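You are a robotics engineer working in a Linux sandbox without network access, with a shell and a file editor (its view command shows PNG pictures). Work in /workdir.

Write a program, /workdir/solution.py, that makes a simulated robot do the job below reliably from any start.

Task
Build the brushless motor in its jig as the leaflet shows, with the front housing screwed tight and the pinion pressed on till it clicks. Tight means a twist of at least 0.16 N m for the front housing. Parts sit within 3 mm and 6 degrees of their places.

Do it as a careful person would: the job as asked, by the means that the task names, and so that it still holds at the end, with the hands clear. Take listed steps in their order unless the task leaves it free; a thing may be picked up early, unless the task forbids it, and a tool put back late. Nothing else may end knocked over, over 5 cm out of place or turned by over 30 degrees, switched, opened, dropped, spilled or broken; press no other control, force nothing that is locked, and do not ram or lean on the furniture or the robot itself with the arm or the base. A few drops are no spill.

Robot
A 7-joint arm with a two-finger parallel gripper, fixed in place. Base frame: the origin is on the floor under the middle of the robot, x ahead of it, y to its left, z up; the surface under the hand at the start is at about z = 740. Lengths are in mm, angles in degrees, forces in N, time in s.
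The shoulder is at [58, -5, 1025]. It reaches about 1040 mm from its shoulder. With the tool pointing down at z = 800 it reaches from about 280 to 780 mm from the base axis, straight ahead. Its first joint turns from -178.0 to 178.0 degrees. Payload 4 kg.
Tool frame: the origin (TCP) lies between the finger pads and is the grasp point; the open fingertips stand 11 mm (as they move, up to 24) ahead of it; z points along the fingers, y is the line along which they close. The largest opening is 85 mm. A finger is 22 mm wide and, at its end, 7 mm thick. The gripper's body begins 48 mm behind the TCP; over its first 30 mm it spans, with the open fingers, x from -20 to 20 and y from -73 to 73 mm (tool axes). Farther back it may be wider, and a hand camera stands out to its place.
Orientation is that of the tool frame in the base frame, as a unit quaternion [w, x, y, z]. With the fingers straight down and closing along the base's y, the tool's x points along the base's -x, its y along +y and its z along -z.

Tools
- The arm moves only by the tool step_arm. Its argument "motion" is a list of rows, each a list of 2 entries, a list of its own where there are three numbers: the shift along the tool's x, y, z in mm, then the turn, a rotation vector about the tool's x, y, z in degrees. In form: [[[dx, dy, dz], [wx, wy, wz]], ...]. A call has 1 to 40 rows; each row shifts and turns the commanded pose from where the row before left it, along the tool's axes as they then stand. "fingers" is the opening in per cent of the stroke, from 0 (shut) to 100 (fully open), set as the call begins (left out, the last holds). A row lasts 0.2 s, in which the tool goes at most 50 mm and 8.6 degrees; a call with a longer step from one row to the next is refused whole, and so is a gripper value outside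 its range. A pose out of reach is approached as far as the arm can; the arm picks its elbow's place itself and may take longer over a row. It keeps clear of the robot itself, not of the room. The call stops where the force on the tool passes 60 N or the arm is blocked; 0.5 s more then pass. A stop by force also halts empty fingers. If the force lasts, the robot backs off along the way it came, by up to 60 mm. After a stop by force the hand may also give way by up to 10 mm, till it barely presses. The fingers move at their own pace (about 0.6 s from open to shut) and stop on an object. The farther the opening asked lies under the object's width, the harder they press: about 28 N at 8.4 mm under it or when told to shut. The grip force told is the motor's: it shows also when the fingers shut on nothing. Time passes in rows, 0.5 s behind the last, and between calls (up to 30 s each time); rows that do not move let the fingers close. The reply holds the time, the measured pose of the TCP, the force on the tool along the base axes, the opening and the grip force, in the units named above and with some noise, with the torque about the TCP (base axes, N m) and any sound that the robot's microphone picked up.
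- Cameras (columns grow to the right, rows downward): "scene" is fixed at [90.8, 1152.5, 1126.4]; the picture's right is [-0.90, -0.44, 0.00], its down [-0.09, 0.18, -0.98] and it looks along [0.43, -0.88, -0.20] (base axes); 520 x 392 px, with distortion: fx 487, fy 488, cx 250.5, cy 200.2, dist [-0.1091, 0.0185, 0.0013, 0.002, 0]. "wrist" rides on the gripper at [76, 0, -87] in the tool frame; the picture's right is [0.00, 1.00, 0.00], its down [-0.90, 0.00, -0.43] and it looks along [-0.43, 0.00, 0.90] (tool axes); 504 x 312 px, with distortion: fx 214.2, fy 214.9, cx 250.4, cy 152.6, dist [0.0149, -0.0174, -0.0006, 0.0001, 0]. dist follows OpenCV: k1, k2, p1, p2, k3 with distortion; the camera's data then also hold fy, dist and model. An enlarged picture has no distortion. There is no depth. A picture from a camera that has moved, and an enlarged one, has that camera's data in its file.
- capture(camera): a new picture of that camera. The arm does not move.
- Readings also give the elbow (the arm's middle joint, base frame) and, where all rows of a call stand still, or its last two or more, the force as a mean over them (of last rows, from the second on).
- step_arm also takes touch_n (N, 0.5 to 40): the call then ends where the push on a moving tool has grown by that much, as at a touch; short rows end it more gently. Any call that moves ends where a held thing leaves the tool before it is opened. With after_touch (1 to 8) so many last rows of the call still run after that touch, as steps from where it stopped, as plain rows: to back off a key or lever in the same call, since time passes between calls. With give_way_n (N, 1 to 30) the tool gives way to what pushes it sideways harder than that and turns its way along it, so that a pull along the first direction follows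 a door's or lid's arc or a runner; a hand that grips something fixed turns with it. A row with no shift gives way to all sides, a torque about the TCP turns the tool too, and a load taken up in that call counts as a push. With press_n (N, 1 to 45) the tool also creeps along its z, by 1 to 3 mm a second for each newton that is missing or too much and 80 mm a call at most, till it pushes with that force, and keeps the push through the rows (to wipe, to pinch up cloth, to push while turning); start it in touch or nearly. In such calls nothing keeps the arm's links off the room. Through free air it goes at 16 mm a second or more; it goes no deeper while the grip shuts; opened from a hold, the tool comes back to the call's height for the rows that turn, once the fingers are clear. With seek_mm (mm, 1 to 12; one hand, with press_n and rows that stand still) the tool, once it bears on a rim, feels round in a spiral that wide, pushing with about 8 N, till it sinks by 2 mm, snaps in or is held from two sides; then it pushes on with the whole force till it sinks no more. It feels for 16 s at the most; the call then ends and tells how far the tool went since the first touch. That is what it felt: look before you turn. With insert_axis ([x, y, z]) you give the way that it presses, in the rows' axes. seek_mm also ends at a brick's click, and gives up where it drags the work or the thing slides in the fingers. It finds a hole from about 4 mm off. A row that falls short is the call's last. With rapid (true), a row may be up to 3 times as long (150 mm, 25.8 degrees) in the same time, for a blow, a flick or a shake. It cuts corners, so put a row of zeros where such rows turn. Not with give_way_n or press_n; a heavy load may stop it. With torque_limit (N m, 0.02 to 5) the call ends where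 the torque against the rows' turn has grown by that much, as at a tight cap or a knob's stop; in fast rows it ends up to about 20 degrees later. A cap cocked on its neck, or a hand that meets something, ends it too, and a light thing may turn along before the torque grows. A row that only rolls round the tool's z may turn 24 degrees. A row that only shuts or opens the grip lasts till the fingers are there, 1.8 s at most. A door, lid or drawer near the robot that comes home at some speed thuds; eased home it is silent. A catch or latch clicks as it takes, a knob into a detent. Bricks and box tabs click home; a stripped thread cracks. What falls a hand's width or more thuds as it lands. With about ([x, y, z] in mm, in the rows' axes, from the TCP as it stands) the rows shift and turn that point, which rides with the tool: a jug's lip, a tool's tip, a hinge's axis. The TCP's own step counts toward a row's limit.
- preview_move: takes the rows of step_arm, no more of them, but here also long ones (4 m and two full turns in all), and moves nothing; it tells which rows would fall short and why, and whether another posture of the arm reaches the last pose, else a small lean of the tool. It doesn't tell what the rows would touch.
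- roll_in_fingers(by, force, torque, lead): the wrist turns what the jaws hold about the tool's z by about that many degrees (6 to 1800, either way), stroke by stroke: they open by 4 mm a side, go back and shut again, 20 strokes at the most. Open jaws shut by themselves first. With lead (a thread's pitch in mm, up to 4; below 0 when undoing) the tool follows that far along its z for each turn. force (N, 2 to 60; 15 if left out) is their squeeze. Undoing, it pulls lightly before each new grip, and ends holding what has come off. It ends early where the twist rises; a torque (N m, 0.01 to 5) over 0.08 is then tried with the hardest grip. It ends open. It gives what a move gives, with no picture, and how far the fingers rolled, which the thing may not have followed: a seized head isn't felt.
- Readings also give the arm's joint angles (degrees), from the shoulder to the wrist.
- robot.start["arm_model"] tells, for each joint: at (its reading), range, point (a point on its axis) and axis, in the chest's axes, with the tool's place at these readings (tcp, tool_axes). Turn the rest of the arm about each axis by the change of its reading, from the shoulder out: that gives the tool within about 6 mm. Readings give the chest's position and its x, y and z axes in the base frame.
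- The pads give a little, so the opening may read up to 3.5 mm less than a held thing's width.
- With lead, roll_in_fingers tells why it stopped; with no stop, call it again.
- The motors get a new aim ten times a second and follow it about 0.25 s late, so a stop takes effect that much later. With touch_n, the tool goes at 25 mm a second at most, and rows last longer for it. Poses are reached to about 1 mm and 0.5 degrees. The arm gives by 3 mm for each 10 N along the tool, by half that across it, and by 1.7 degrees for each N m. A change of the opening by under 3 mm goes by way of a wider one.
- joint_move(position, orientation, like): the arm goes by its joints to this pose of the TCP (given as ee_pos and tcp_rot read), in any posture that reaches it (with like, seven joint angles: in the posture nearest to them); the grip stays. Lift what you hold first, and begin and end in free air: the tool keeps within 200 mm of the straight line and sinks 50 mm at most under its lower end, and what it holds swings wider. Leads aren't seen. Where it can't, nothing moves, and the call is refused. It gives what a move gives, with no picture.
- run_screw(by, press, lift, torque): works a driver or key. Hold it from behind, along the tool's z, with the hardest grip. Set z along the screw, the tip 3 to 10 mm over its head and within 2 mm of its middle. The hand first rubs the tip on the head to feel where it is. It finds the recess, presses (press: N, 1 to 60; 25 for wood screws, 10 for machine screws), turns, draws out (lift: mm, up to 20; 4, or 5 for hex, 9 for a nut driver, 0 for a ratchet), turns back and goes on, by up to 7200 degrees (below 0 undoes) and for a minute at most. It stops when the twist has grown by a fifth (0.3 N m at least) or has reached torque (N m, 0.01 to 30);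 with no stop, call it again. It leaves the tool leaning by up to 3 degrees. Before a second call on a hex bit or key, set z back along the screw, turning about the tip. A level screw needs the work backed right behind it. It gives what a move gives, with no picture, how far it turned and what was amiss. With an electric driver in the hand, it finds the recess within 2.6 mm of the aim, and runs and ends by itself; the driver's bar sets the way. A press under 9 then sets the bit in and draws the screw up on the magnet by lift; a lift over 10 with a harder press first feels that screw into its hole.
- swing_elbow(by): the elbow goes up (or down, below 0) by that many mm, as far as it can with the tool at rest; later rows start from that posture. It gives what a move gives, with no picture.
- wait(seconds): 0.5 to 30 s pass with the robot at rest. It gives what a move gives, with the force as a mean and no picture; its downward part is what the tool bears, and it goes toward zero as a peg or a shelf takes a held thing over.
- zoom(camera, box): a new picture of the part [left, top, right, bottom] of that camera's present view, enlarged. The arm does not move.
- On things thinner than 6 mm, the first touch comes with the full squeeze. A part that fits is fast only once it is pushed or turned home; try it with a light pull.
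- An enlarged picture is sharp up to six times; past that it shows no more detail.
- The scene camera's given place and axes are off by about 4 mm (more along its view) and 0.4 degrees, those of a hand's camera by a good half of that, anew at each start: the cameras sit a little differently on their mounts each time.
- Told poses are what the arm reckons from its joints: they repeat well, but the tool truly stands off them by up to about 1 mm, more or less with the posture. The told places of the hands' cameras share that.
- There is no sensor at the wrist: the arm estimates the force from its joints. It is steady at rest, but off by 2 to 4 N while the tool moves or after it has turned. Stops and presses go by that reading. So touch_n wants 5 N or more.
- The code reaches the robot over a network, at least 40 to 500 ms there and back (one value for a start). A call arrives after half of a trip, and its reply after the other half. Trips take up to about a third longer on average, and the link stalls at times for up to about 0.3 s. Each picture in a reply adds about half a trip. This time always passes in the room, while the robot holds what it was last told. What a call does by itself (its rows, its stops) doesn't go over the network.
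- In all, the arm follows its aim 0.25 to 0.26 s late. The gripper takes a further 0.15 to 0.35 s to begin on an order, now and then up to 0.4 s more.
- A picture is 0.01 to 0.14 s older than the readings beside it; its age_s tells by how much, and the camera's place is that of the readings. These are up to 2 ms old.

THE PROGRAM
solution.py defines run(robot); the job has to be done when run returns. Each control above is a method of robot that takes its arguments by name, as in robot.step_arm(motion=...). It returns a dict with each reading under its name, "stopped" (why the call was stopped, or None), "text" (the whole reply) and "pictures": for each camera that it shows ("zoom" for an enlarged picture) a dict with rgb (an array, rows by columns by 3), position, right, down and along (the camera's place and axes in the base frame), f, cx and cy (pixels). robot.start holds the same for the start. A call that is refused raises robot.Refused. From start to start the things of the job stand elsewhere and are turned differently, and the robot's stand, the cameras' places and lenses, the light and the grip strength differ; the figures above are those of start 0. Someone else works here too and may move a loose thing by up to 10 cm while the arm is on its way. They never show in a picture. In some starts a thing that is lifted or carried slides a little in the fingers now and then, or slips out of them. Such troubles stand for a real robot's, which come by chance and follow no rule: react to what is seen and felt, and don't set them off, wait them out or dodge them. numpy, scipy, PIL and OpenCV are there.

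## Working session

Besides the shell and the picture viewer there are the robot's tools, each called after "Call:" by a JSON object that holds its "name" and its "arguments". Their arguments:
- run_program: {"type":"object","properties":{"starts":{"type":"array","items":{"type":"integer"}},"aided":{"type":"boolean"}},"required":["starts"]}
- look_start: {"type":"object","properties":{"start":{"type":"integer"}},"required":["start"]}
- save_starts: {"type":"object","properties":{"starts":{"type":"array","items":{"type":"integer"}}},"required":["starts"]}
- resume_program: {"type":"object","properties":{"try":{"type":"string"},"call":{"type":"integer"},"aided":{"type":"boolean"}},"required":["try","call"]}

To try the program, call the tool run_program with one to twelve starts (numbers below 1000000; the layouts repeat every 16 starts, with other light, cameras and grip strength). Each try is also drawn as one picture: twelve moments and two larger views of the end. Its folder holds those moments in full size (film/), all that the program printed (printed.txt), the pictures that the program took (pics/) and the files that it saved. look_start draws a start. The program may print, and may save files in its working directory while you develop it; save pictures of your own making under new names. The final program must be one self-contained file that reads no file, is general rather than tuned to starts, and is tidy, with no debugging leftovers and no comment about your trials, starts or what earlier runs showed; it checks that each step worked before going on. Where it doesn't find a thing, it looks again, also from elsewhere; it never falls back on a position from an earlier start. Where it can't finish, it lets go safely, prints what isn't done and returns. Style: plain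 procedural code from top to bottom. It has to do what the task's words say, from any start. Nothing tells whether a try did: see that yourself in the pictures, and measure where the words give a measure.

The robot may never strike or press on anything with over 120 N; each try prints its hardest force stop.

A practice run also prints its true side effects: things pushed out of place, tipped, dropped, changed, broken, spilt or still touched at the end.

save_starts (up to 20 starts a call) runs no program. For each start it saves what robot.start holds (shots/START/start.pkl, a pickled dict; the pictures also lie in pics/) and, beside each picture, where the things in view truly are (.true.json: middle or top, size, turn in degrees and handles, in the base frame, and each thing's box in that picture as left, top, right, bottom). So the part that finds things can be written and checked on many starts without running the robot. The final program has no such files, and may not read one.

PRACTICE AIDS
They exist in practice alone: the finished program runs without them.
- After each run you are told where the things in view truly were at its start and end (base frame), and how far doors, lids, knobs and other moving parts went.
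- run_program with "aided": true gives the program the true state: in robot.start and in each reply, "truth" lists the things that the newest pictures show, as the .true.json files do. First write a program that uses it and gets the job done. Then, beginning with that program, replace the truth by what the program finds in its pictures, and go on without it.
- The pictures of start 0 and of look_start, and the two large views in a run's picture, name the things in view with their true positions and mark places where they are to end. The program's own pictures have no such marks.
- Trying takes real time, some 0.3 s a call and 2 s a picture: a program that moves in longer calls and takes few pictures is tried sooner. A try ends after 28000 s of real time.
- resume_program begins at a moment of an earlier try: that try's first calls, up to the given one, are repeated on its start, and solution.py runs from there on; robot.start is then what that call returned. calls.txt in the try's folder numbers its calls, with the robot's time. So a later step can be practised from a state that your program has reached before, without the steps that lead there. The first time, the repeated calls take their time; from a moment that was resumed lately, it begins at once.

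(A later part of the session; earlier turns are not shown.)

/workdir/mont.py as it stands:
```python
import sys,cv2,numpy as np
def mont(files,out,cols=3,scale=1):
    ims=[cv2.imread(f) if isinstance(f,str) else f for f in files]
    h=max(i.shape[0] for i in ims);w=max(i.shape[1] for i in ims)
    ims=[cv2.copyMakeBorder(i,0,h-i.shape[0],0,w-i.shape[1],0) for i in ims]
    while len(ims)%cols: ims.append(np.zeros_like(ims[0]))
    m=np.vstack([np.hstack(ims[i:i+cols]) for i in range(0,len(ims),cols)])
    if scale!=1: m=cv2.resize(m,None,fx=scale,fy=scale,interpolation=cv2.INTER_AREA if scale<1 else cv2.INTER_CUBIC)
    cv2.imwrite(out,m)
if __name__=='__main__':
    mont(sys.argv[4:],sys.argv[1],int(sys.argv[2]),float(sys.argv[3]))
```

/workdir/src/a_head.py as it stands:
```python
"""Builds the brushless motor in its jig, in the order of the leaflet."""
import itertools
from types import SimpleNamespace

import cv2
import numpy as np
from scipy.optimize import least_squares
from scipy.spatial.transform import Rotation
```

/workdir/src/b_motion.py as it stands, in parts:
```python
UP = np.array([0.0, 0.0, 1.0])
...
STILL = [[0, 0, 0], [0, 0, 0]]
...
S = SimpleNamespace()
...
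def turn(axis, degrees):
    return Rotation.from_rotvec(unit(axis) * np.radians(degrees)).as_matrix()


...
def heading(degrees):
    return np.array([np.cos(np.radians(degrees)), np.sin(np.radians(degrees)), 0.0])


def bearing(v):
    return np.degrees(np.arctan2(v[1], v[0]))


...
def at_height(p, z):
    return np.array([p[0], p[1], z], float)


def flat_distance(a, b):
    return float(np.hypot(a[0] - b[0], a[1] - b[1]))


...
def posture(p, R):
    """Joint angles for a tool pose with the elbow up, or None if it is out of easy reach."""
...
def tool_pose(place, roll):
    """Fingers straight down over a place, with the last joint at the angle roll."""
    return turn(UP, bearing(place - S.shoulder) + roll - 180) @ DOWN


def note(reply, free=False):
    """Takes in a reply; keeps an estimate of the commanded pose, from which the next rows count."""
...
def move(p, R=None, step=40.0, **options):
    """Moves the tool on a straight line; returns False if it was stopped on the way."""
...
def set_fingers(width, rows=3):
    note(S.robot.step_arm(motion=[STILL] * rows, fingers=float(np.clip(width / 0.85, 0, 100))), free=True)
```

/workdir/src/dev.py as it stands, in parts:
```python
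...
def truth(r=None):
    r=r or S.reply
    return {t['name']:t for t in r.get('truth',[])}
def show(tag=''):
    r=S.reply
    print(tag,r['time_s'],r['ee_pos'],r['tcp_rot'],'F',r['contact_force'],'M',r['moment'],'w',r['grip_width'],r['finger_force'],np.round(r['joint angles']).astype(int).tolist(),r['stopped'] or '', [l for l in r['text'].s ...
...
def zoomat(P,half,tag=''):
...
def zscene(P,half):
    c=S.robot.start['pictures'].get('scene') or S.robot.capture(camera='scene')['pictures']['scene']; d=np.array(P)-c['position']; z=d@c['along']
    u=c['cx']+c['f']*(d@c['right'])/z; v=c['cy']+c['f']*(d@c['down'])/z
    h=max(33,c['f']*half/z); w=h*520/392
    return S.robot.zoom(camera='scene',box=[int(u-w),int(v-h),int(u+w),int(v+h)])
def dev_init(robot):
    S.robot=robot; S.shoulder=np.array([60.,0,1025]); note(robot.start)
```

View /workdir/pics/a.png

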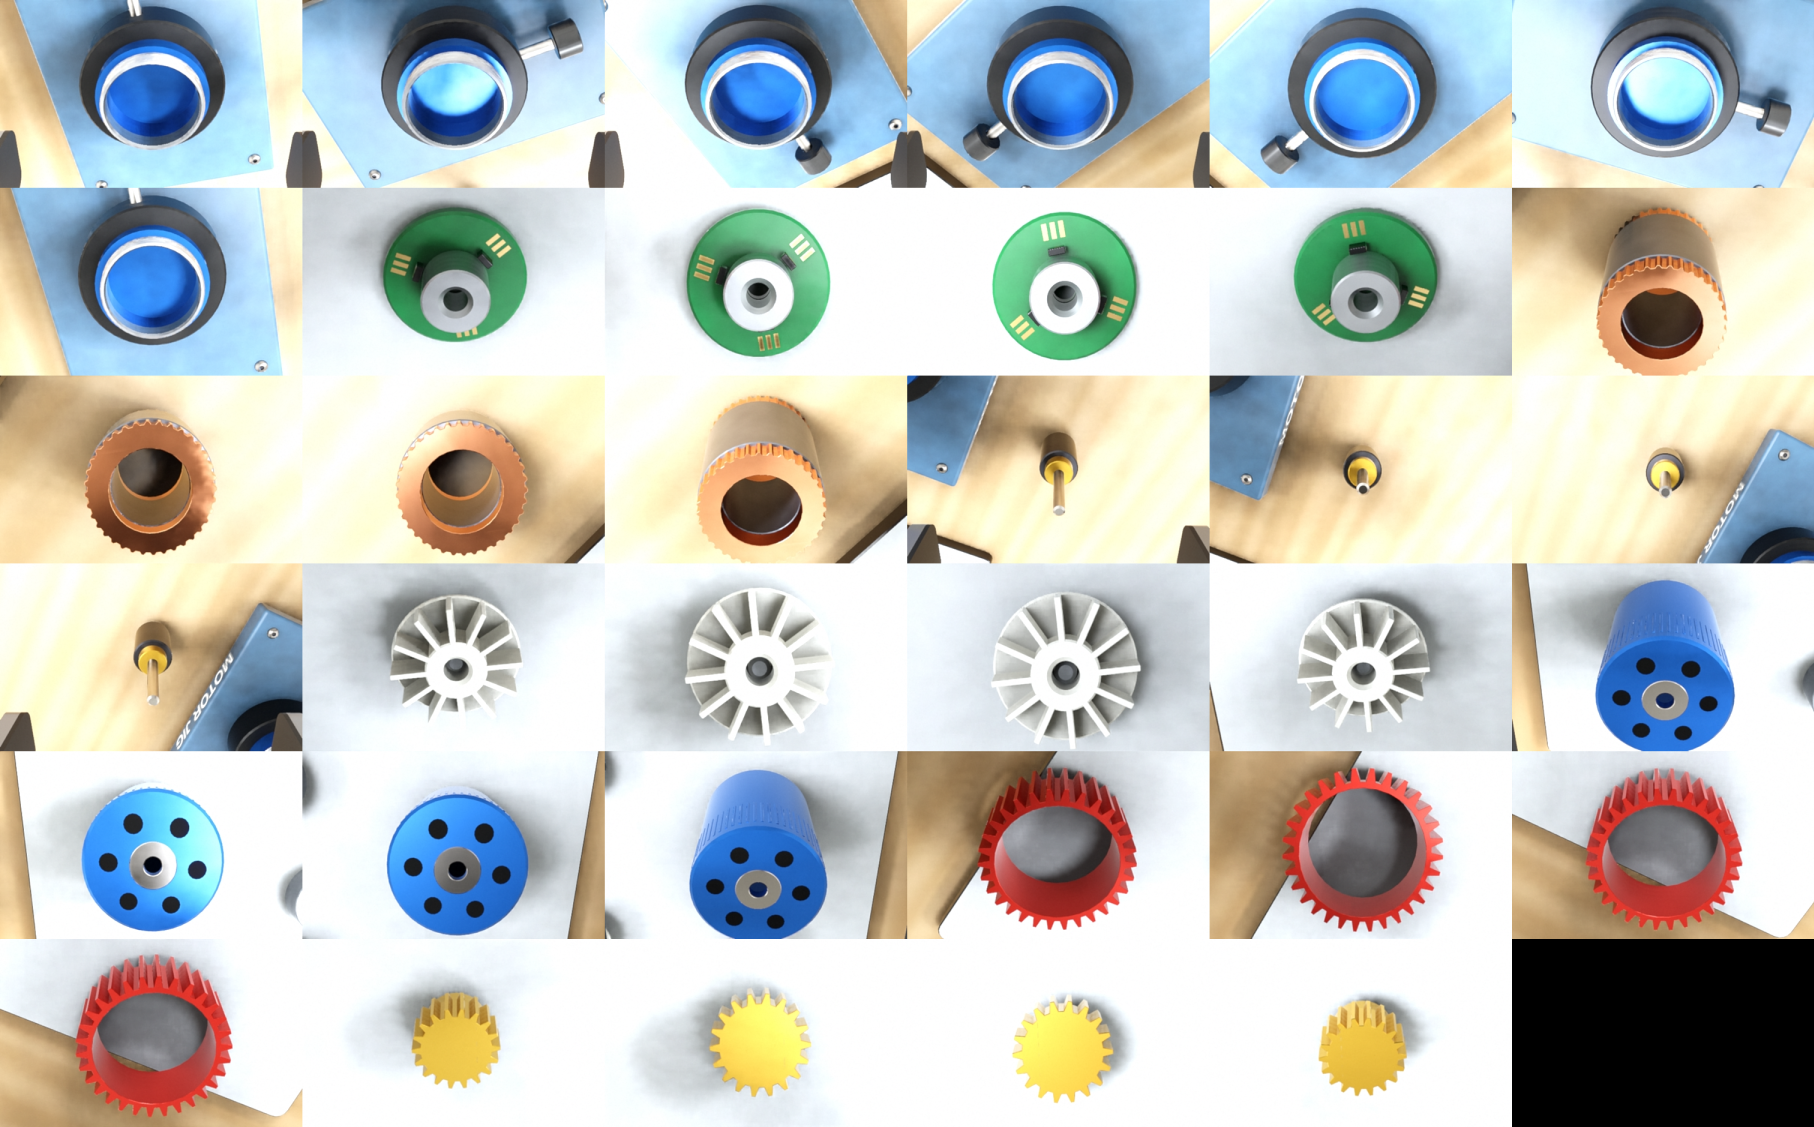

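```bash
cd /workdir; cat >> src/dev.py <<'EOF'
def tip_reach(width):
    return 24 - 57.15 + np.sqrt(57.15**2 - (width/2-6.2)**2)
def jm(p,R):
    q=posture(p,R)
    note(S.robot.joint_move(position=p.tolist(),orientation=np.roll(Rotation.from_matrix(R).as_quat(),1).tolist(),like=q.tolist())); S.aim_p,S.aim_R=p.copy(),R.copy(); show('jm')
def settle(p,R,tol=0.35,n=5):
    move(p,R)
    for i in range(n):
        e=p-S.p
        if np.hypot(*e[:2])<tol: break
        move(p+0.5*e,R)
def tt(n):
    t=truth().get(n); print('   truth',n,t and (t['centre'],t['tilt'],t['foot_top_z'],t['yaw']))
EOF
cat src/a_head.py src/b_motion.py src/dev.py > solution.py; cat >> solution.py <<'EOF'
P={'sensor disc':(16,15.5,10,30),'stator':(44,35,26,50),'rotor':(74,6,52,26),'cooling fan':(9,30,0.5,44),'front housing':(56,45,34,62),'heat sink':(26,58,15,74),'brass pinion':(16,20,7,34)}
def pick(n,T):
    h,w,tip,op=P[n]; t=T[n]; base=at_height(t['centre'],t['foot_top_z'][0])
    R=tool_pose(base,-90); g=base+UP*(tip+tip_reach(w))
    jm(at_height(base,920),R); set_fingers(op)
    move(g+UP*40); zoomat(base+UP*h/2,max(h,w)*0.7,n+' pre')
    settle(g,R); show('at'); zoomat(base+UP*h/2,max(h,w)*0.7,n+' open')
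    set_fingers(0,6); show('grip'); zoomat(base+UP*h/2,max(h,w)*0.7,n+' held0'); tt(n)
    off=S.p[2]-base[2]
    move(S.aim_p+UP*20,step=8); move(at_height(base,940)); return off
def run(robot):
    dev_init(robot); T=truth()
    J=at_height(T['motor jig']['centre'],0); RJ=tool_pose(J,-90)
    for n,entry,seat in (('sensor disc',791,770),('stator',791,770),('rotor',817,770),('cooling fan',850,810)):
        h,w,tip,op=P[n]
        off=pick(n,T)
        jm(at_height(J,940),RJ)
        settle(J+UP*(entry+4+off),RJ); show('above'); zoomat(S.p-UP*(off-h/2),max(h,w)*0.7+8,n+' held'); tt(n); zscene(S.p-UP*off,50)
        move(J+UP*(seat-4+off),step=2,touch_n=7); show('down'); print('bottom',S.p[2]-off); zoomat(S.p-UP*(off-h/2),max(h,w)*0.7+8,n+' down'); tt(n); zscene(S.p-UP*off,50)
        set_fingers(op); move(S.aim_p+UP*40,step=10); zoomat(at_height(J,800),40,n+' seated'); tt(n)
        move(at_height(J,920))
EOF
```

```text
(no output)
```

Call:
{"name": "run_program", "arguments": {"starts": [1], "aided": true}}

```text
start 1: the program ran to its end; ended at 121 s after 94 calls; force stops 0; side effects: none; picture: runs/008_start1/film.png
truly, at the start (base frame, mm): sensor disc middle [580.0, 360.0, 756.0], turned 16.0 degrees; stator middle [453.0, 334.0, 762.0], turned -130.0 degrees; rotor middle [499.0, 197.0, 777.0], turned -117.0 degrees; cooling fan middle [523.0, -55.0, 761.0], turned -90.0 degrees; heat sink middle [665.0, 396.0, 761.0], turned 78.0 degrees; front housing middle [606.0, 6.0, 776.0], turned -4.0 degrees; brass pinion middle [608.0, -63.0, 756.0], turned -90.0 degrees; rotor board middle [573.0, -15.0, 751.0], turned -90.0 degrees; motor jig middle [595.0, 170.0, 765.0], turned -90.0 degrees; motor leaflet middle [847.0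, 153.0, 873.0], turned -95.0 degrees
truly, at the end (base frame, mm): sensor disc middle [571.0, 418.0, 756.0], turned 14.0 degrees; stator middle [595.0, 170.0, 796.0], turned -152.0 degrees; rotor middle [594.0, 171.0, 811.0], turned -122.0 degrees; cooling fan middle [595.0, 171.0, 823.0], turned -66.0 degrees; heat sink middle [665.0, 396.0, 761.0], turned 78.0 degrees; front housing middle [606.0, 6.0, 776.0], turned -4.0 degrees; brass pinion middle [608.0, -63.0, 756.0], turned -90.0 degrees; motor jig middle [595.0, 170.0, 765.0], turned -90.0 degrees; rotor board middle [573.0, -15.0, 751.0], turned -90.0 degrees; motor leaflet middle [847.0, 153.0, 873.0], turned -95.0 degrees; stator board middle [595.0, 380.0, 744.0], turned -90.0 degrees
 0, [740.0, 814.0], -117.0)
jm 74.8 [595.4, 169.6, 939.9] [-0.002, 0.808, -0.589, -0.001] F [0.5, 2.1, 0.0] M [-0.42, 0.05, -0.08] w 4.9 26.4 [18, 39, 2, 70, -1, 71, -89]  []
above 80.7 [594.4, 170.5, 896.3] [0.001, 0.806, -0.591, -0.001] F [-0.9, 0.3, 1.3] M [0.01, -0.13, -0.1] w 4.9 26.2 [18, 41, 0, 74, 0, 65, -90]  []
   truth rotor ([594.0, 171.0, 857.0], 0, [820.0, 894.0], -123.0)
down 87.6 [594.7, 170.4, 850.3] [0.001, 0.806, -0.591, -0.001] F [-0.6, -0.5, -0.7] M [0.03, -0.04, 0.12] w 4.9 26.5 [18, 44, 1, 77, 0, 58, -90] stopped in row 27: the force on the tool changed by as much as was asked; the commanded pose now lies on the row's line, as far along as the tool got ["stopped in row 27: the force on the tool changed by as much as was asked; the commanded pose now lies on the row's line, as far along as the tool got"]
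bottom 774.3
   truth rotor ([594.0, 171.0, 811.0], 0, [774.0, 848.0], -122.0)
   truth rotor ([594.0, 171.0, 811.0], 0, [774.0, 848.0], -122.0)
jm 95.3 [522.8, -55.3, 919.9] [0.0, -0.664, 0.748, 0.0] F [-0.7, 0.4, -2.7] M [0.12, 0.05, 0.02] w 26.1 0.1 [-6, 28, 1, 94, -1, 58, -89]  []
at 99.7 [523.1, -54.9, 781.1] [-0.001, -0.665, 0.747, 0.001] F [-2.8, 1.2, 0.5] M [-0.1, -0.49, 0.14] w 44.1 0.0 [-6, 41, 2, 102, -2, 37, -88]  []
grip 102.6 [523.0, -54.8, 781.2] [0.0, -0.665, 0.747, 0.0] F [-0.7, 1.4, -0.9] M [-0.19, -0.23, -0.04] w 29.3 28.9 [-6, 41, 2, 102, -2, 37, -88]  ['mean force: [-1.01, 1.06, -0.9]']
   truth cooling fan ([523.0, -55.0, 761.0], 0, [757.0, 766.0], -90.0)
jm 108.2 [594.9, 170.5, 939.6] [0.001, 0.808, -0.59, -0.001] F [-1.4, -1.7, -2.1] M [0.19, -0.3, 0.05] w 29.3 28.6 [17, 39, -1, 70, 1, 71, -90]  []
above 109.4 [595.1, 169.9, 879.3] [0.0, 0.808, -0.59, 0.0] F [-0.2, 0.3, -1.6] M [-0.27, -0.03, 0.08] w 29.3 28.3 [17, 42, -1, 76, 1, 62, -90]  []
   truth cooling fan ([595.0, 170.0, 860.0], 0, [855.0, 864.0], -66.0)
down 115.5 [595.1, 169.6, 842.4] [0.0, 0.808, -0.59, 0.0] F [0.7, 1.1, -0.2] M [0.13, 0.14, -0.06] w 29.3 28.5 [17, 45, 0, 78, 0, 57, -90] stopped in row 23: the force on the tool changed by as much as was asked; the commanded pose now lies on the row's line, as far along as the tool got ["stopped in row 23: the force on the tool changed by as much as was asked; the commanded pose now lies on the row's line, as far along as the tool got"]
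bottom 818.1999999999999
   truth cooling fan ([595.0, 170.0, 823.0], 0, [818.0, 827.0], -66.0)
   truth cooling fan ([595.0, 171.0, 823.0], 0, [818.0, 827.0], -66.0)
```

```bash
cd /workdir; cut -c1-200 runs/008_start1/printed.txt | sed -E 's/\[[-0-9., ]*\] F/F/' | head -28;  python3 mont.py pics/a.png 8 0.5 runs/008_start1/pics/*zoom.png
```

```text
jm 4.4 [579.8, 360.0, 919.2] F [1.7, -4.9, 0.9] M [0.64, -0.07, -0.03] w 85.3 0.1 [35, 50, 2, 51, -1, 78, -90]  []
at 9.5 [579.8, 360.0, 782.0] F [0.9, -6.1, 1.0] M [0.71, -0.2, 0.14] w 30.4 0.1 [36, 58, 2, 61, -2, 61, -89]  []
grip 12.4 [579.7, 359.7, 781.9] F [0.9, -6.0, 0.2] M [0.67, -0.15, 0.02] w 0.0 23.5 [35, 58, 2, 61, -2, 61, -88]  ['mean force: [0.74, -6.15, 0.27]']
   truth sensor disc ([571.0, 418.0, 756.0], 0, [748.0, 764.0], 14.0)
jm 17.6 [595.0, 169.9, 940.2] F [2.3, -4.6, 0.1] M [0.4, 0.04, 0.1] w 0.0 23.6 [17, 39, 0, 70, 0, 71, -89]  []
above 19.1 [594.9, 170.0, 828.2] F [1.8, -4.8, 0.3] M [0.55, 0.01, 0.04] w 0.0 23.8 [18, 46, 1, 78, -1, 56, -89]  []
   truth sensor disc ([571.0, 418.0, 756.0], 0, [748.0, 764.0], 14.0)
down 23.7 [595.1, 170.3, 799.8] F [-1.9, 0.8, 0.6] M [-0.21, -0.25, -0.01] w 0.0 23.1 [18, 48, 1, 80, -1, 52, -89]  []
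bottom 765.9
   truth sensor disc ([571.0, 418.0, 756.0], 0, [748.0, 764.0], 14.0)
   truth sensor disc ([571.0, 418.0, 756.0], 0, [748.0, 764.0], 14.0)
jm 32.2 [452.5, 334.5, 919.9] F [0.1, -1.2, -0.2] M [0.09, 0.0, -0.03] w 29.9 0.1 [40, 34, 0, 83, 0, 63, -90]  []
at 36.6 [453.1, 334.2, 788.8] F [-1.1, -2.4, 1.4] M [0.29, -0.19, 0.02] w 49.9 0.0 [41, 45, 1, 91, -1, 44, -89]  []
grip 39.3 [453.0, 334.2, 789.0] F [-1.2, -1.6, 1.8] M [0.15, -0.19, -0.03] w 34.5 28.7 [41, 45, 1, 91, -1, 44, -89]  ['mean force: [-0.95, -1.52, 1.68]']
   truth stator ([453.0, 334.0, 762.0], 0, [740.0, 784.0], -130.0)
jm 44.5 [595.5, 170.0, 939.6] F [-2.4, 1.4, -2.6] M [-0.29, -0.34, -0.04] w 34.5 29.0 [18, 39, 0, 70, 0, 71, -89]  []
above 45.9 [595.2, 169.8, 843.8] F [-0.5, -0.4, -0.5] M [0.02, -0.01, 0.03] w 34.5 28.3 [18, 45, 1, 78, -1, 57, -89]  []
   truth stator ([595.0, 170.0, 817.0], 0, [795.0, 839.0], -152.0)
down 50.2 [595.2, 169.8, 823.0] F [-0.2, -1.4, 0.6] M [0.34, 0.09, -0.01] w 34.5 28.7 [18, 46, 1, 79, -1, 55, -89] stopped in row 14: the force on the tool changed by as m
bottom 774.0
   truth stator ([595.0, 170.0, 796.0], 0, [774.0, 818.0], -152.0)
   truth stator ([595.0, 170.0, 796.0], 0, [774.0, 818.0], -152.0)
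jm 57.7 [498.8, 197.1, 920.1] F [1.1, 0.8, 1.1] M [-0.08, 0.21, -0.26] w 49.9 0.1 [24, 30, 0, 91, 0, 59, -90]  []
at 67.2 [499.0, 196.9, 816.0] F [-0.2, 0.1, -0.6] M [-0.11, 0.06, 0.1] w 26.1 0.1 [24, 39, 1, 97, 0, 44, -90]  []
grip 70.0 [499.0, 196.9, 816.0] F [0.1, 1.6, -0.1] M [-0.33, 0.1, 0.06] w 4.9 26.4 [24, 39, 1, 97, 0, 44, -90]  ['mean force: [0.02, 1.21, -0.17]']
   truth rotor ([499.0, 197.0, 777.0], 0, [740.0, 814.0], -117.0)
jm 74.8 [595.4, 169.6, 939.9] F [0.5, 2.1, 0.0] M [-0.42, 0.05, -0.08] w 4.9 26.4 [18, 39, 2, 70, -1, 71, -89]  []
above 80.7 [594.4, 170.5, 896.3] F [-0.9, 0.3, 1.3] M [0.01, -0.13, -0.1] w 4.9 26.2 [18, 41, 0, 74, 0, 65, -90]  []
```

View /workdir/pics/a.png

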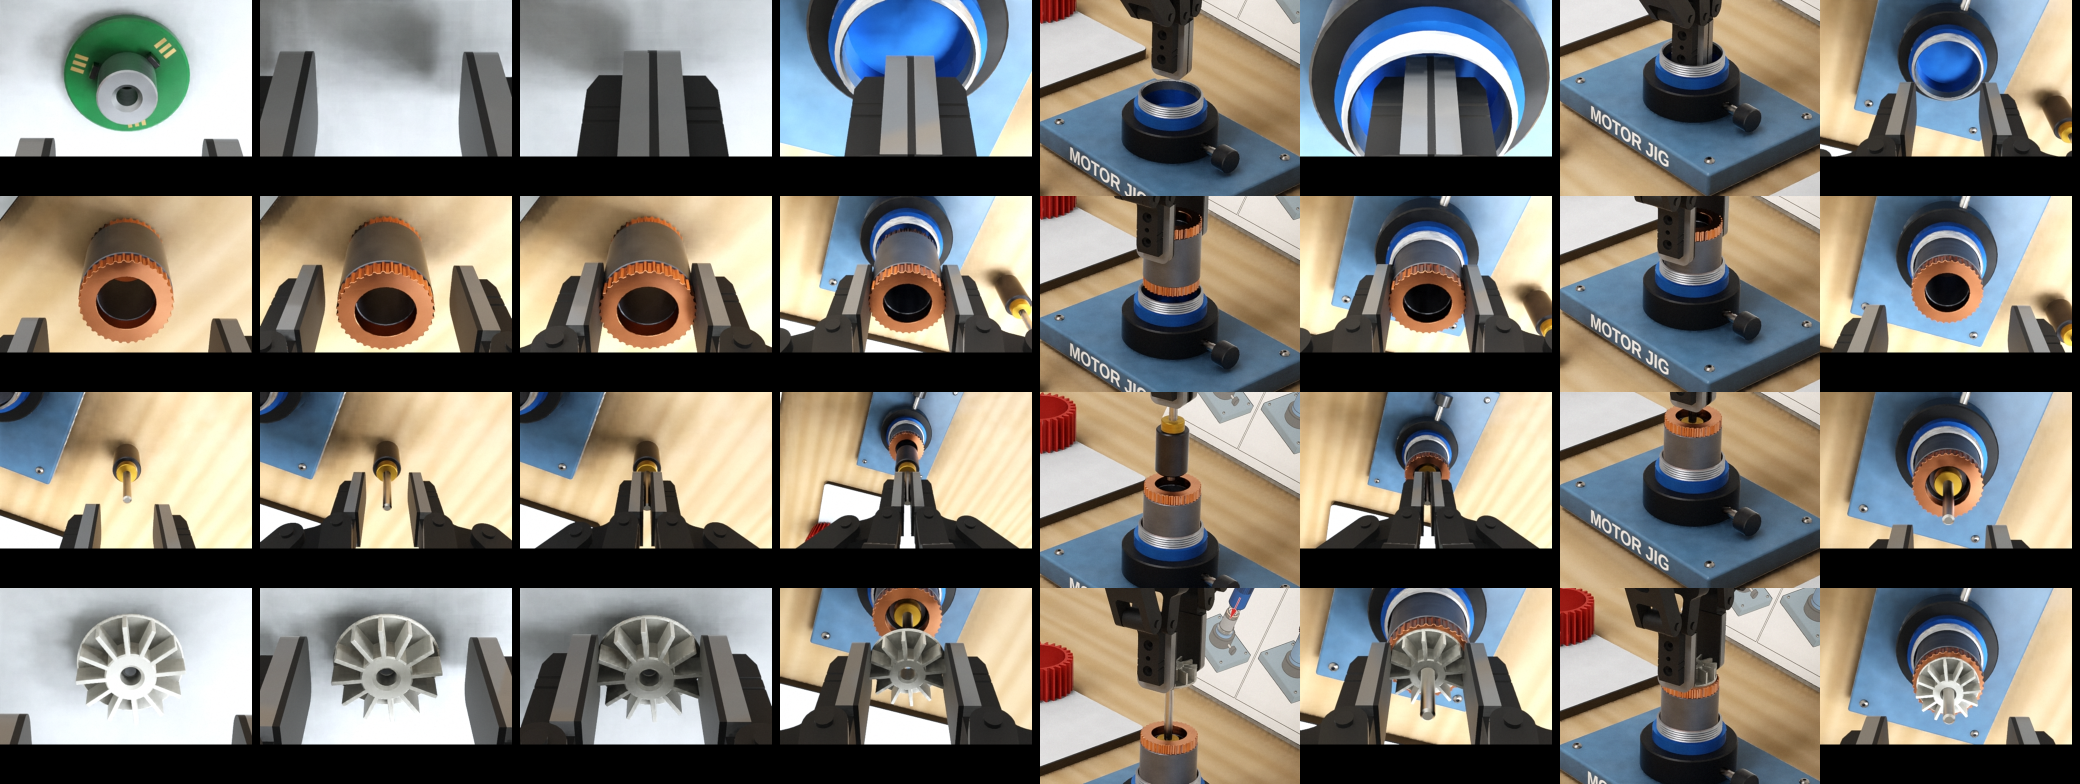

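```bash
cd /workdir; cat src/a_head.py src/b_motion.py src/dev.py > solution.py; cat >> solution.py <<'EOF'
P={'sensor disc':(16,15.5,10,30),'stator':(44,35,26,50),'rotor':(74,6,56,26),'cooling fan':(9,30,0.5,44),'front housing':(56,45,34,62),'heat sink':(26,58,15,74),'brass pinion':(16,20,7,34)}
def pick(n,T):
    h,w,tip,op=P[n]; t=T[n]
    while True:
        base=at_height(t['centre'],t['foot_top_z'][0])
        R=tool_pose(base,-90)
        if n=='heat sink': R=tool_pose(base,-10); R=turn(np.cross(heading(bearing(base-S.shoulder)),UP),4)@R
        g=base+UP*(tip+tip_reach(w))
        jm(at_height(base,880),R); set_fingers(op)
        move(g+UP*40); zoomat(base+UP*h/2,max(h,w)*0.7,n+' pre')
        settle(g,R); show('at'); zoomat(base+UP*h/2,max(h,w)*0.7,n+' open'); robot=S.robot; note(robot.step_arm(motion=[STILL]),True)
        t=truth()[n]
        if flat_distance(t['centre'],base)<2: break
        move(at_height(base,880))
    set_fingers(0,6); show('grip'); zoomat(base+UP*h/2,max(h,w)*0.7,n+' held0'); tt(n)
    off=S.p[2]-base[2]
    move(S.aim_p+UP*20,step=8); move(at_height(base,880)); return off,R
def run(robot):
    dev_init(robot); T=truth()
    J=at_height(T['motor jig']['centre'],0); RJ=tool_pose(J,-90)
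    for n,entry,seat in (('sensor disc',791,774),('stator',791,770),('rotor',821,770),('cooling fan',853,810),('front housing',830,780)):
        h,w,tip,op=P[n]
        off,R=pick(n,T)
        move(at_height(S.p,940)); jm(at_height(J,940),RJ)
        settle(J+UP*(entry+4+off),RJ); show('above'); zoomat(S.p-UP*(off-h/2),max(h,w)*0.7+8,n+' held'); tt(n); zscene(S.p-UP*off,50)
        move(J+UP*(seat-4+off),step=2,touch_n=7); show('down'); print('bottom',S.p[2]-off); zoomat(S.p-UP*(off-h/2),max(h,w)*0.7+8,n+' down'); tt(n); zscene(S.p-UP*off,50)
        if n=='sensor disc':
            move(at_height(J,792+24),step=5)
        if n=='front housing':
            for i in range(3):
                note(robot.roll_in_fingers(by=900,lead=1.0,torque=0.25,force=20)); show('roll'); zoomat(at_height(J,820),40,n+' roll'); tt(n); zscene(at_height(J,810),50)
        set_fingers(op); show('open'); move(S.aim_p+UP*40,step=10); zoomat(at_height(J,800),40,n+' seated'); tt(n)
        move(at_height(J,920))
EOF
```

```text
(no output)
```

Call:
{"name": "run_program", "arguments": {"starts": [1], "aided": true}}

```text
start 1: the program ran to its end; ended at 274 s after 139 calls; force stops 0; side effects: none; picture: runs/009_start1/film.png
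truly, at the start (base frame, mm): sensor disc middle [580.0, 360.0, 756.0], turned 16.0 degrees; stator middle [453.0, 334.0, 762.0], turned -130.0 degrees; rotor middle [499.0, 197.0, 777.0], turned -117.0 degrees; cooling fan middle [523.0, -55.0, 761.0], turned -90.0 degrees; heat sink middle [665.0, 396.0, 761.0], turned 78.0 degrees; front housing middle [606.0, 6.0, 776.0], turned -4.0 degrees; brass pinion middle [608.0, -63.0, 756.0], turned -90.0 degrees; rotor board middle [573.0, -15.0, 751.0], turned -90.0 degrees; motor jig middle [595.0, 170.0, 765.0], turned -90.0 degrees; motor leaflet middle [847.0, 153.0, 873.0], turned -95.0 degrees
truly, at the end (base frame, mm): rotor middle [595.0, 170.0, 821.0], turned -120.0 degrees; heat sink middle [665.0, 396.0, 761.0], turned 78.0 degrees; front housing middle [595.0, 171.0, 812.0], turned 9.0 degrees; brass pinion middle [608.0, -63.0, 756.0], turned -90.0 degrees; motor jig middle [595.0, 171.0, 765.0], turned -90.0 degrees; rotor board middle [573.0, -15.0, 751.0], turned -90.0 degrees; motor leaflet middle [847.0, 153.0, 873.0], turned -95.0 degrees; stator board middle [595.0, 380.0, 744.0], turned -90.0 degrees
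1, 803.8] [0.0, 0.71, -0.704, -0.001] F [-3.0, 0.3, 0.6] M [-0.11, -0.42, -0.08] w 44.7 28.7 [2, 46, 2, 83, -2, 50, -88]  ['mean force: [-2.56, 0.58, 0.4]']
   truth front housing ([606.0, 6.0, 776.0], 0, [748.0, 804.0], -4.0)
jm 139.5 [594.5, 170.4, 940.0] [-0.002, 0.807, -0.59, 0.002] F [-1.8, -1.3, -1.5] M [0.15, -0.45, 0.03] w 44.4 27.8 [18, 39, 0, 71, 0, 70, -90]  []
above 145.4 [595.5, 169.6, 890.8] [0.0, 0.807, -0.59, 0.001] F [-0.7, 0.4, -0.6] M [-0.14, -0.24, 0.03] w 44.4 27.9 [18, 42, 0, 75, 0, 64, -90]  []
   truth front housing ([596.0, 169.0, 863.0], 0, [835.0, 891.0], 9.0)
down 152.0 [595.0, 170.4, 844.7] [0.0, 0.807, -0.59, 0.0] F [-0.3, -0.5, -0.3] M [0.28, 0.03, 0.03] w 44.4 27.8 [18, 45, 1, 78, -1, 57, -89] stopped in row 25: the force on the tool changed by as much as was asked; the commanded pose now lies on the row's line, as far along as the tool got ["stopped in row 25: the force on the tool changed by as much as was asked; the commanded pose now lies on the row's line, as far along as the tool got"]
bottom 788.9000000000001
   truth front housing ([595.0, 170.0, 817.0], 0, [789.0, 845.0], 9.0)
roll 215.4 [595.2, 170.4, 842.4] [0.009, -0.063, 0.998, -0.003] F [-2.6, 4.9, 0.8] M [-0.53, -0.04, -0.21] w 66.7 0.0 [39, 49, 41, 80, -33, 62, -166]  ['mean force: [-2.31, 4.52, 1.05]', 'fingers rolled: 820.0', 'strokes: 6']
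   truth front housing ([595.0, 170.0, 813.0], 0, [785.0, 841.0], -94.0)
roll 254.8 [594.4, 170.4, 842.0] [0.006, 0.998, -0.061, 0.007] F [1.6, -2.1, -2.1] M [0.26, 0.22, -0.05] w 66.1 0.1 [18, 45, 0, 79, 1, 56, -25] the twist at the wrist rose to the torque asked for ['mean force: [1.29, -1.65, -1.76]', 'fingers rolled: 245.0', 'strokes: 4', 'stopped: the twist at the wrist rose to the torque asked for']
   truth front housing ([595.0, 171.0, 812.0], 0, [784.0, 840.0], 9.0)
roll 268.2 [594.3, 170.3, 842.1] [0.004, 0.998, -0.063, 0.006] F [-0.8, -1.5, -1.0] M [0.21, -0.17, -0.02] w 66.7 0.1 [18, 45, 0, 79, 0, 56, -25] the twist at the wrist rose to the torque asked for ['mean force: [-0.72, -1.75, -0.28]', 'fingers rolled: 0.0', 'strokes: 2', 'stopped: the twist at the wrist rose to the torque asked for']
   truth front housing ([595.0, 171.0, 812.0], 0, [784.0, 840.0], 9.0)
open 270.6 [594.3, 170.3, 842.1] [0.004, 0.998, -0.063, 0.006] F [0.5, -0.8, -1.6] M [0.1, -0.02, 0.0] w 62.1 0.1 [18, 45, 0, 79, 0, 56, -25]  ['mean force: [0.58, -1.37, -1.36]']
   truth front housing ([595.0, 171.0, 812.0], 0, [784.0, 840.0], 9.0)
```

```bash
cd /workdir; cut -c1-200 runs/009_start1/printed.txt | sed -E 's/\[[-0-9., ]*\] F/F/' | grep -v '^jm\|^at\|^above' | head -44;  python3 mont.py pics/a.png 8 0.5 runs/009_start1/pics/*zoom.png
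```

```text
grip 12.7 [580.0, 359.8, 782.2] F [1.2, -5.9, -0.5] M [0.68, -0.1, -0.04] w 15.1 28.5 [35, 58, 2, 61, -2, 61, -89]  ['mean force: [1.05, -5.91, -0.5]']
   truth sensor disc ([580.0, 360.0, 756.0], 0, [748.0, 764.0], 16.0)
   truth sensor disc ([595.0, 170.0, 803.0], 0, [795.0, 811.0], 0.0)
down 25.1 [595.1, 169.9, 809.8] F [0.8, -0.5, 0.7] M [0.11, 0.21, -0.11] w 15.1 29.0 [18, 48, 1, 80, -1, 53, -89] stopped in row 13: the force on the tool changed by as m
bottom 775.5999999999999
   truth sensor disc ([595.0, 170.0, 783.0], 0, [775.0, 792.0], 0.0)
open 28.8 [594.9, 169.5, 815.4] F [0.7, -0.4, 0.6] M [0.13, 0.15, -0.19] w 30.4 0.1 [18, 47, 1, 79, -1, 54, -89]  ['mean force: [0.56, -0.18, 1.25]']
   truth sensor disc ([595.0, 170.0, 782.0], 0, [774.0, 790.0], 0.0)
grip 43.1 [452.5, 333.6, 788.7] F [0.0, 0.1, 1.9] M [-0.09, 0.21, -0.25] w 34.5 28.7 [40, 45, 0, 91, 0, 44, -90]  ['mean force: [0.51, 0.37, 1.41]']
   truth stator ([452.0, 334.0, 762.0], 0, [740.0, 784.0], -129.0)
   truth stator ([595.0, 170.0, 817.0], 0, [795.0, 839.0], -152.0)
down 54.5 [595.0, 170.0, 826.8] F [-1.0, 0.1, 0.3] M [0.0, -0.09, 0.13] w 34.5 29.1 [18, 46, 1, 79, -1, 55, -89] stopped in row 13: the force on the tool changed by as much
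bottom 778.0999999999999
   truth stator ([595.0, 170.0, 800.0], 0, [778.0, 822.0], -152.0)
open 57.0 [595.0, 170.1, 826.7] F [-0.9, 0.3, -0.6] M [-0.03, -0.12, 0.14] w 49.9 0.1 [18, 46, 1, 79, -1, 55, -89]  ['mean force: [-0.96, 0.18, -0.31]']
   truth stator ([595.0, 170.0, 800.0], 0, [778.0, 822.0], -152.0)
grip 69.9 [498.9, 196.7, 820.2] F [0.4, 1.0, -1.1] M [-0.29, 0.1, 0.1] w 4.9 26.0 [24, 38, 0, 97, 0, 44, -90]  ['mean force: [0.35, 0.67, -1.14]']
   truth rotor ([499.0, 197.0, 777.0], 0, [740.0, 814.0], -117.0)
   truth rotor ([594.0, 170.0, 863.0], 0, [826.0, 900.0], -123.0)
down 88.2 [595.2, 169.9, 865.2] F [0.3, -1.2, -0.9] M [0.1, -0.06, 0.05] w 4.9 26.4 [18, 43, 1, 76, -1, 60, -89] stopped in row 24: the force on the tool changed by as much
bottom 785.0
   truth rotor ([595.0, 170.0, 821.0], 0, [784.0, 858.0], -120.0)
open 90.7 [595.2, 169.9, 865.2] F [0.5, -1.0, 0.0] M [0.21, -0.12, 0.07] w 26.1 0.1 [18, 43, 1, 76, -1, 60, -89]  ['mean force: [0.59, -1.0, -0.32]']
   truth rotor ([595.0, 170.0, 821.0], 0, [784.0, 858.0], -120.0)
grip 104.5 [523.1, -54.7, 781.2] F [2.0, 0.9, -2.1] M [-0.16, 0.0, -0.1] w 29.3 28.5 [-6, 41, 2, 102, -2, 37, -88]  ['mean force: [1.55, 1.35, -1.89]']
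   truth cooling fan ([523.0, -55.0, 762.0], 1, [757.0, 766.0], -90.0)
   truth cooling fan ([595.0, 170.0, 862.0], 1, [857.0, 867.0], -80.0)
down 117.3 [595.3, 169.9, 848.3] F [-1.5, -1.0, 1.3] M [0.01, -0.28, 0.14] w 29.6 28.7 [17, 44, 0, 78, 0, 58, -90] stopped in row 20: the force on the tool changed by a
bottom 824.0999999999999
   truth cooling fan ([595.0, 170.0, 829.0], 1, [824.0, 833.0], -80.0)
open 119.8 [595.3, 170.0, 848.3] F [-0.6, -0.7, 0.4] M [-0.06, -0.21, 0.11] w 44.4 0.1 [17, 44, 0, 78, 0, 58, -90]  ['mean force: [-0.71, -0.72, 0.44]']
   truth cooling fan ([595.0, 170.0, 828.0], 0, [824.0, 833.0], -80.0)
grip 133.5 [606.2, 6.1, 803.8] F [-3.0, 0.3, 0.6] M [-0.11, -0.42, -0.08] w 44.7 28.7 [2, 46, 2, 83, -2, 50, -88]  ['mean force: [-2.56, 0.58, 0.4]']
   truth front housing ([606.0, 6.0, 776.0], 0, [748.0, 804.0], -4.0)
   truth front housing ([596.0, 169.0, 863.0], 0, [835.0, 891.0], 9.0)
down 152.0 [595.0, 170.4, 844.7] F [-0.3, -0.5, -0.3] M [0.28, 0.03, 0.03] w 44.4 27.8 [18, 45, 1, 78, -1, 57, -89] stopped in row 25: the force on the tool changed by as much
bottom 788.9000000000001
   truth front housing ([595.0, 170.0, 817.0], 0, [789.0, 845.0], 9.0)
roll 215.4 [595.2, 170.4, 842.4] F [-2.6, 4.9, 0.8] M [-0.53, -0.04, -0.21] w 66.7 0.0 [39, 49, 41, 80, -33, 62, -166]  ['mean force: [-2.31, 4.52, 1.05]', 'fingers roll
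   truth front housing ([595.0, 170.0, 813.0], 0, [785.0, 841.0], -94.0)
roll 254.8 [594.4, 170.4, 842.0] F [1.6, -2.1, -2.1] M [0.26, 0.22, -0.05] w 66.1 0.1 [18, 45, 0, 79, 1, 56, -25] the twist at the wrist rose to the torque asked for ['me
   truth front housing ([595.0, 171.0, 812.0], 0, [784.0, 840.0], 9.0)
roll 268.2 [594.3, 170.3, 842.1] F [-0.8, -1.5, -1.0] M [0.21, -0.17, -0.02] w 66.7 0.1 [18, 45, 0, 79, 0, 56, -25] the twist at the wrist rose to the torque asked for ['
   truth front housing ([595.0, 171.0, 812.0], 0, [784.0, 840.0], 9.0)
```

View /workdir/pics/a.png

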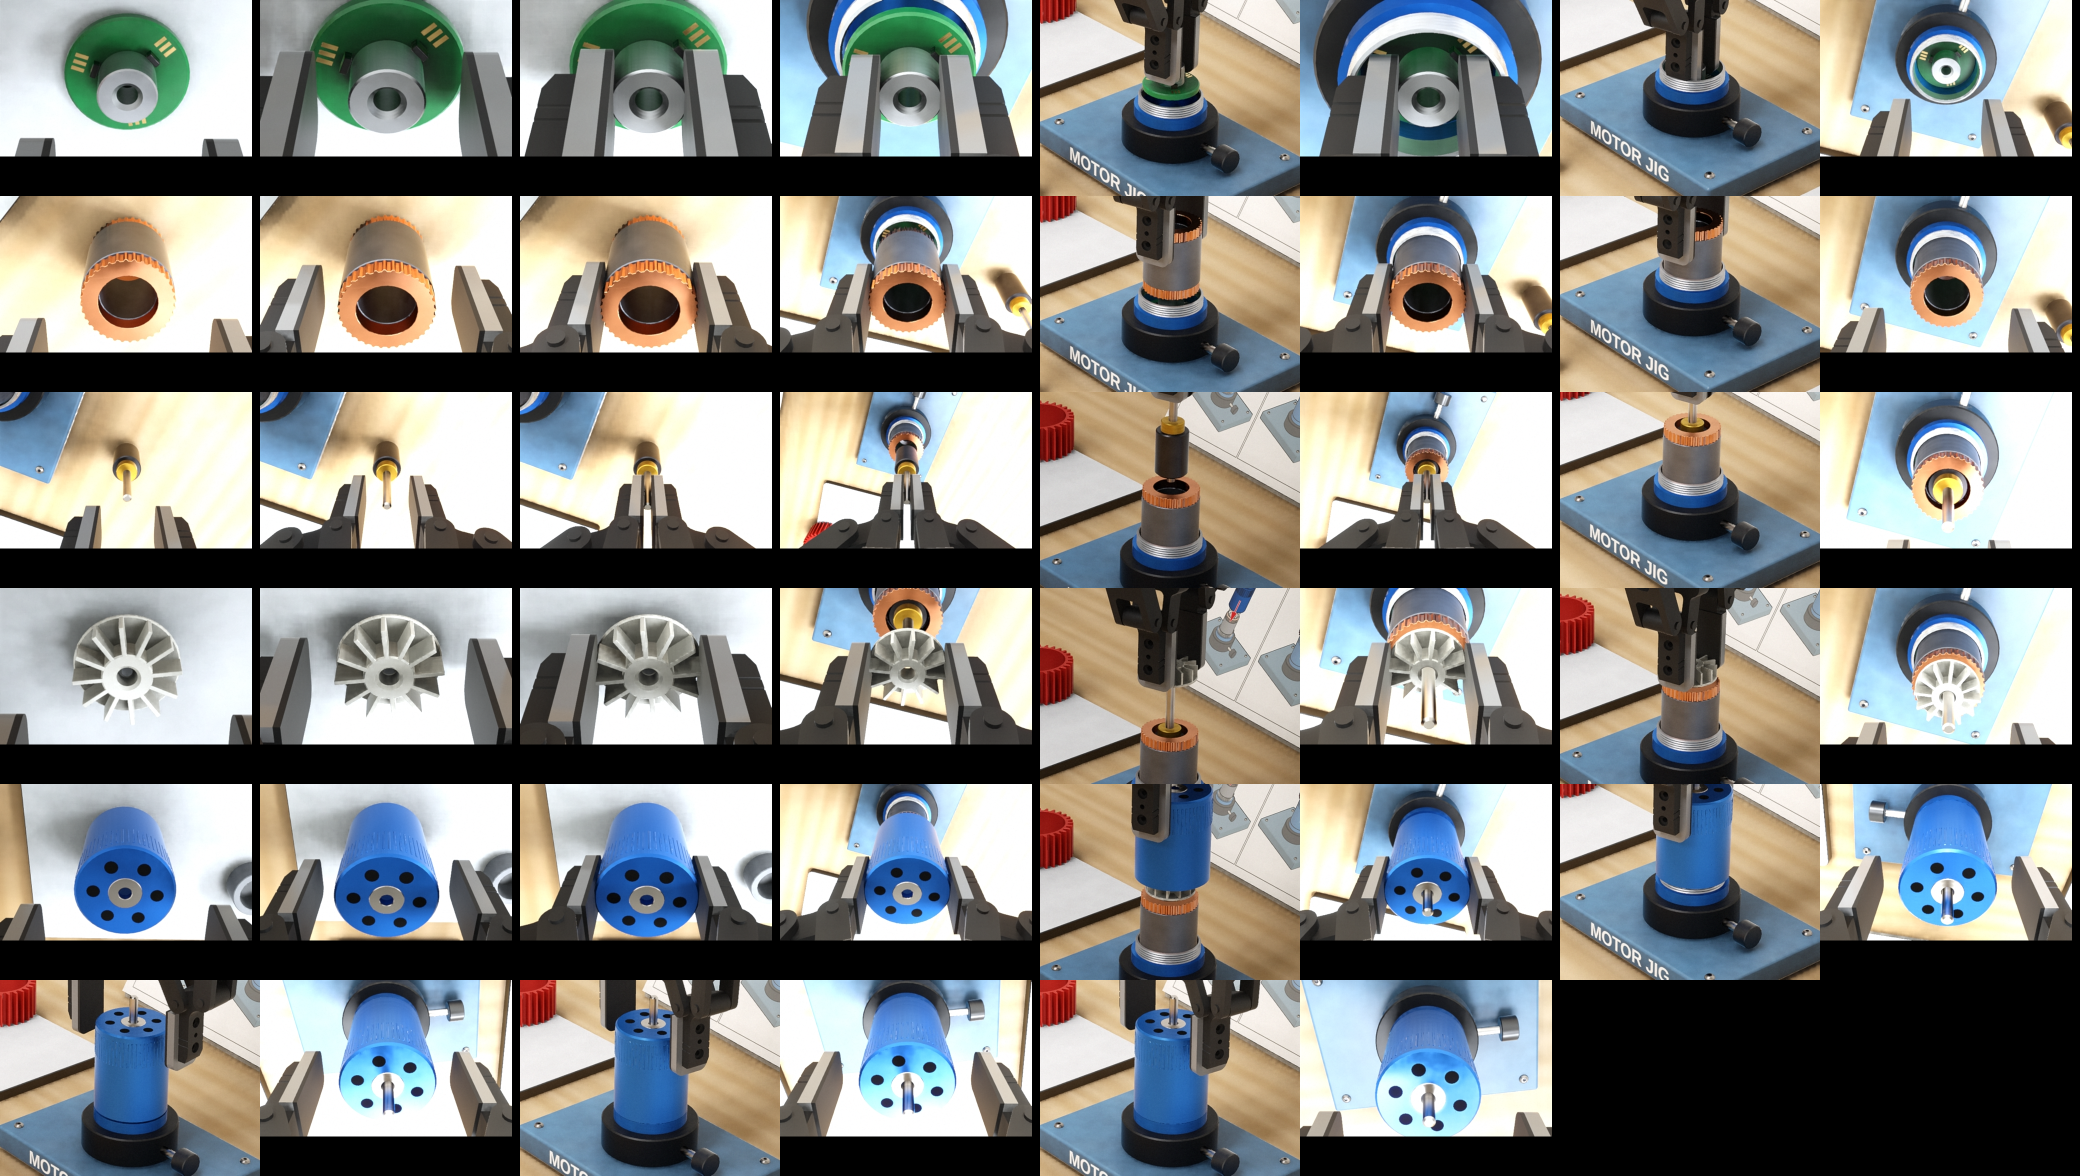

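```bash
cd /workdir; tail -3 runs/009_start1/calls.txt; cat src/a_head.py src/b_motion.py src/dev.py > solution.py; cat >> solution.py <<'EOF'
P={'heat sink':(26,58,14,74),'brass pinion':(16,20,7,34)}
def pick(n,T):
    h,w,tip,op=P[n]; t=T[n]
    while True:
        base=at_height(t['centre'],t['foot_top_z'][0])
        R=tool_pose(base,-90); lean=np.eye(3)
        if n=='heat sink': lean=turn(np.cross(heading(bearing(base-S.shoulder)),UP),5); R=lean@tool_pose(base,0)
        g=base+UP*tip-R[:,2]*tip_reach(w)
        jm(g-R[:,2]*90,R); set_fingers(op)
        move(g-R[:,2]*40); zoomat(base+UP*h/2,max(h,w)*0.7,n+' pre')
        settle(g,R); show('at'); zoomat(base+UP*h/2,max(h,w)*0.7,n+' open'); robot=S.robot; note(robot.step_arm(motion=[STILL]),True)
        t=truth()[n]
        if flat_distance(t['centre'],base)<2: break
        move(g-R[:,2]*90)
    set_fingers(0,6); show('grip'); zoomat(base+UP*h/2,max(h,w)*0.7,n+' held0'); tt(n)
    off=S.p-base
    move(S.aim_p+UP*20,step=8); move(at_height(base,880)-heading(bearing(base))*30); return off,R,base
def run(robot):
    dev_init(robot); T=truth(); print(T.keys())
    T={'heat sink':dict(centre=[665,396,761],foot_top_z=[748,774]),'brass pinion':dict(centre=[608,-63,756],foot_top_z=[748,764])}
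    J=np.array([595.2,170.2,0])
    for n,entry,seat in (('heat sink',858,774),('brass pinion',858,840)):
        h,w,tip,op=P[n]
        off,R,base=pick(n,T)
        Q=turn(UP,bearing(J-S.shoulder)-bearing(base-S.shoulder)); RJ=Q@R; off=Q@off
        move(at_height(J,940)+at_height(off,0),RJ)
        settle(J+UP*(entry+4)+off,RJ); show('above'); zoomat(S.p-off+UP*h/2,max(h,w)*0.7+8,n+' held'); tt(n); zscene(S.p-off,50)
        move(J+UP*(seat-4)+off,step=2,touch_n=7); show('down'); print('bottom',S.p-off); zoomat(S.p-off+UP*h/2,max(h,w)*0.7+8,n+' down'); tt(n); zscene(S.p-off,50)
        if n=='heat sink':
            note(robot.step_arm(motion=[STILL]*10,press_n=15)); show('press'); tt(n)
        else:
            for f in (8,12,16,20,25,30):
                note(robot.step_arm(motion=[STILL]*8,press_n=f)); show('press %d'%f); tt(n)
                if 'click' in S.reply['text']: print(S.reply); break
            zoomat(S.p-off+UP*h/2,max(h,w)*0.7+8,n+' pressed'); zscene(S.p-off,50)
        set_fingers(op); show('open'); move(S.aim_p+UP*50,step=10); zoomat(at_height(J,830),50,n+' seated'); tt(n); zscene(at_height(J,820),60)
        move(at_height(J,920))
EOF
```

```text
137 272.2 s step_arm
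138 272.4 s zoom
139 273.5 s step_arm
```

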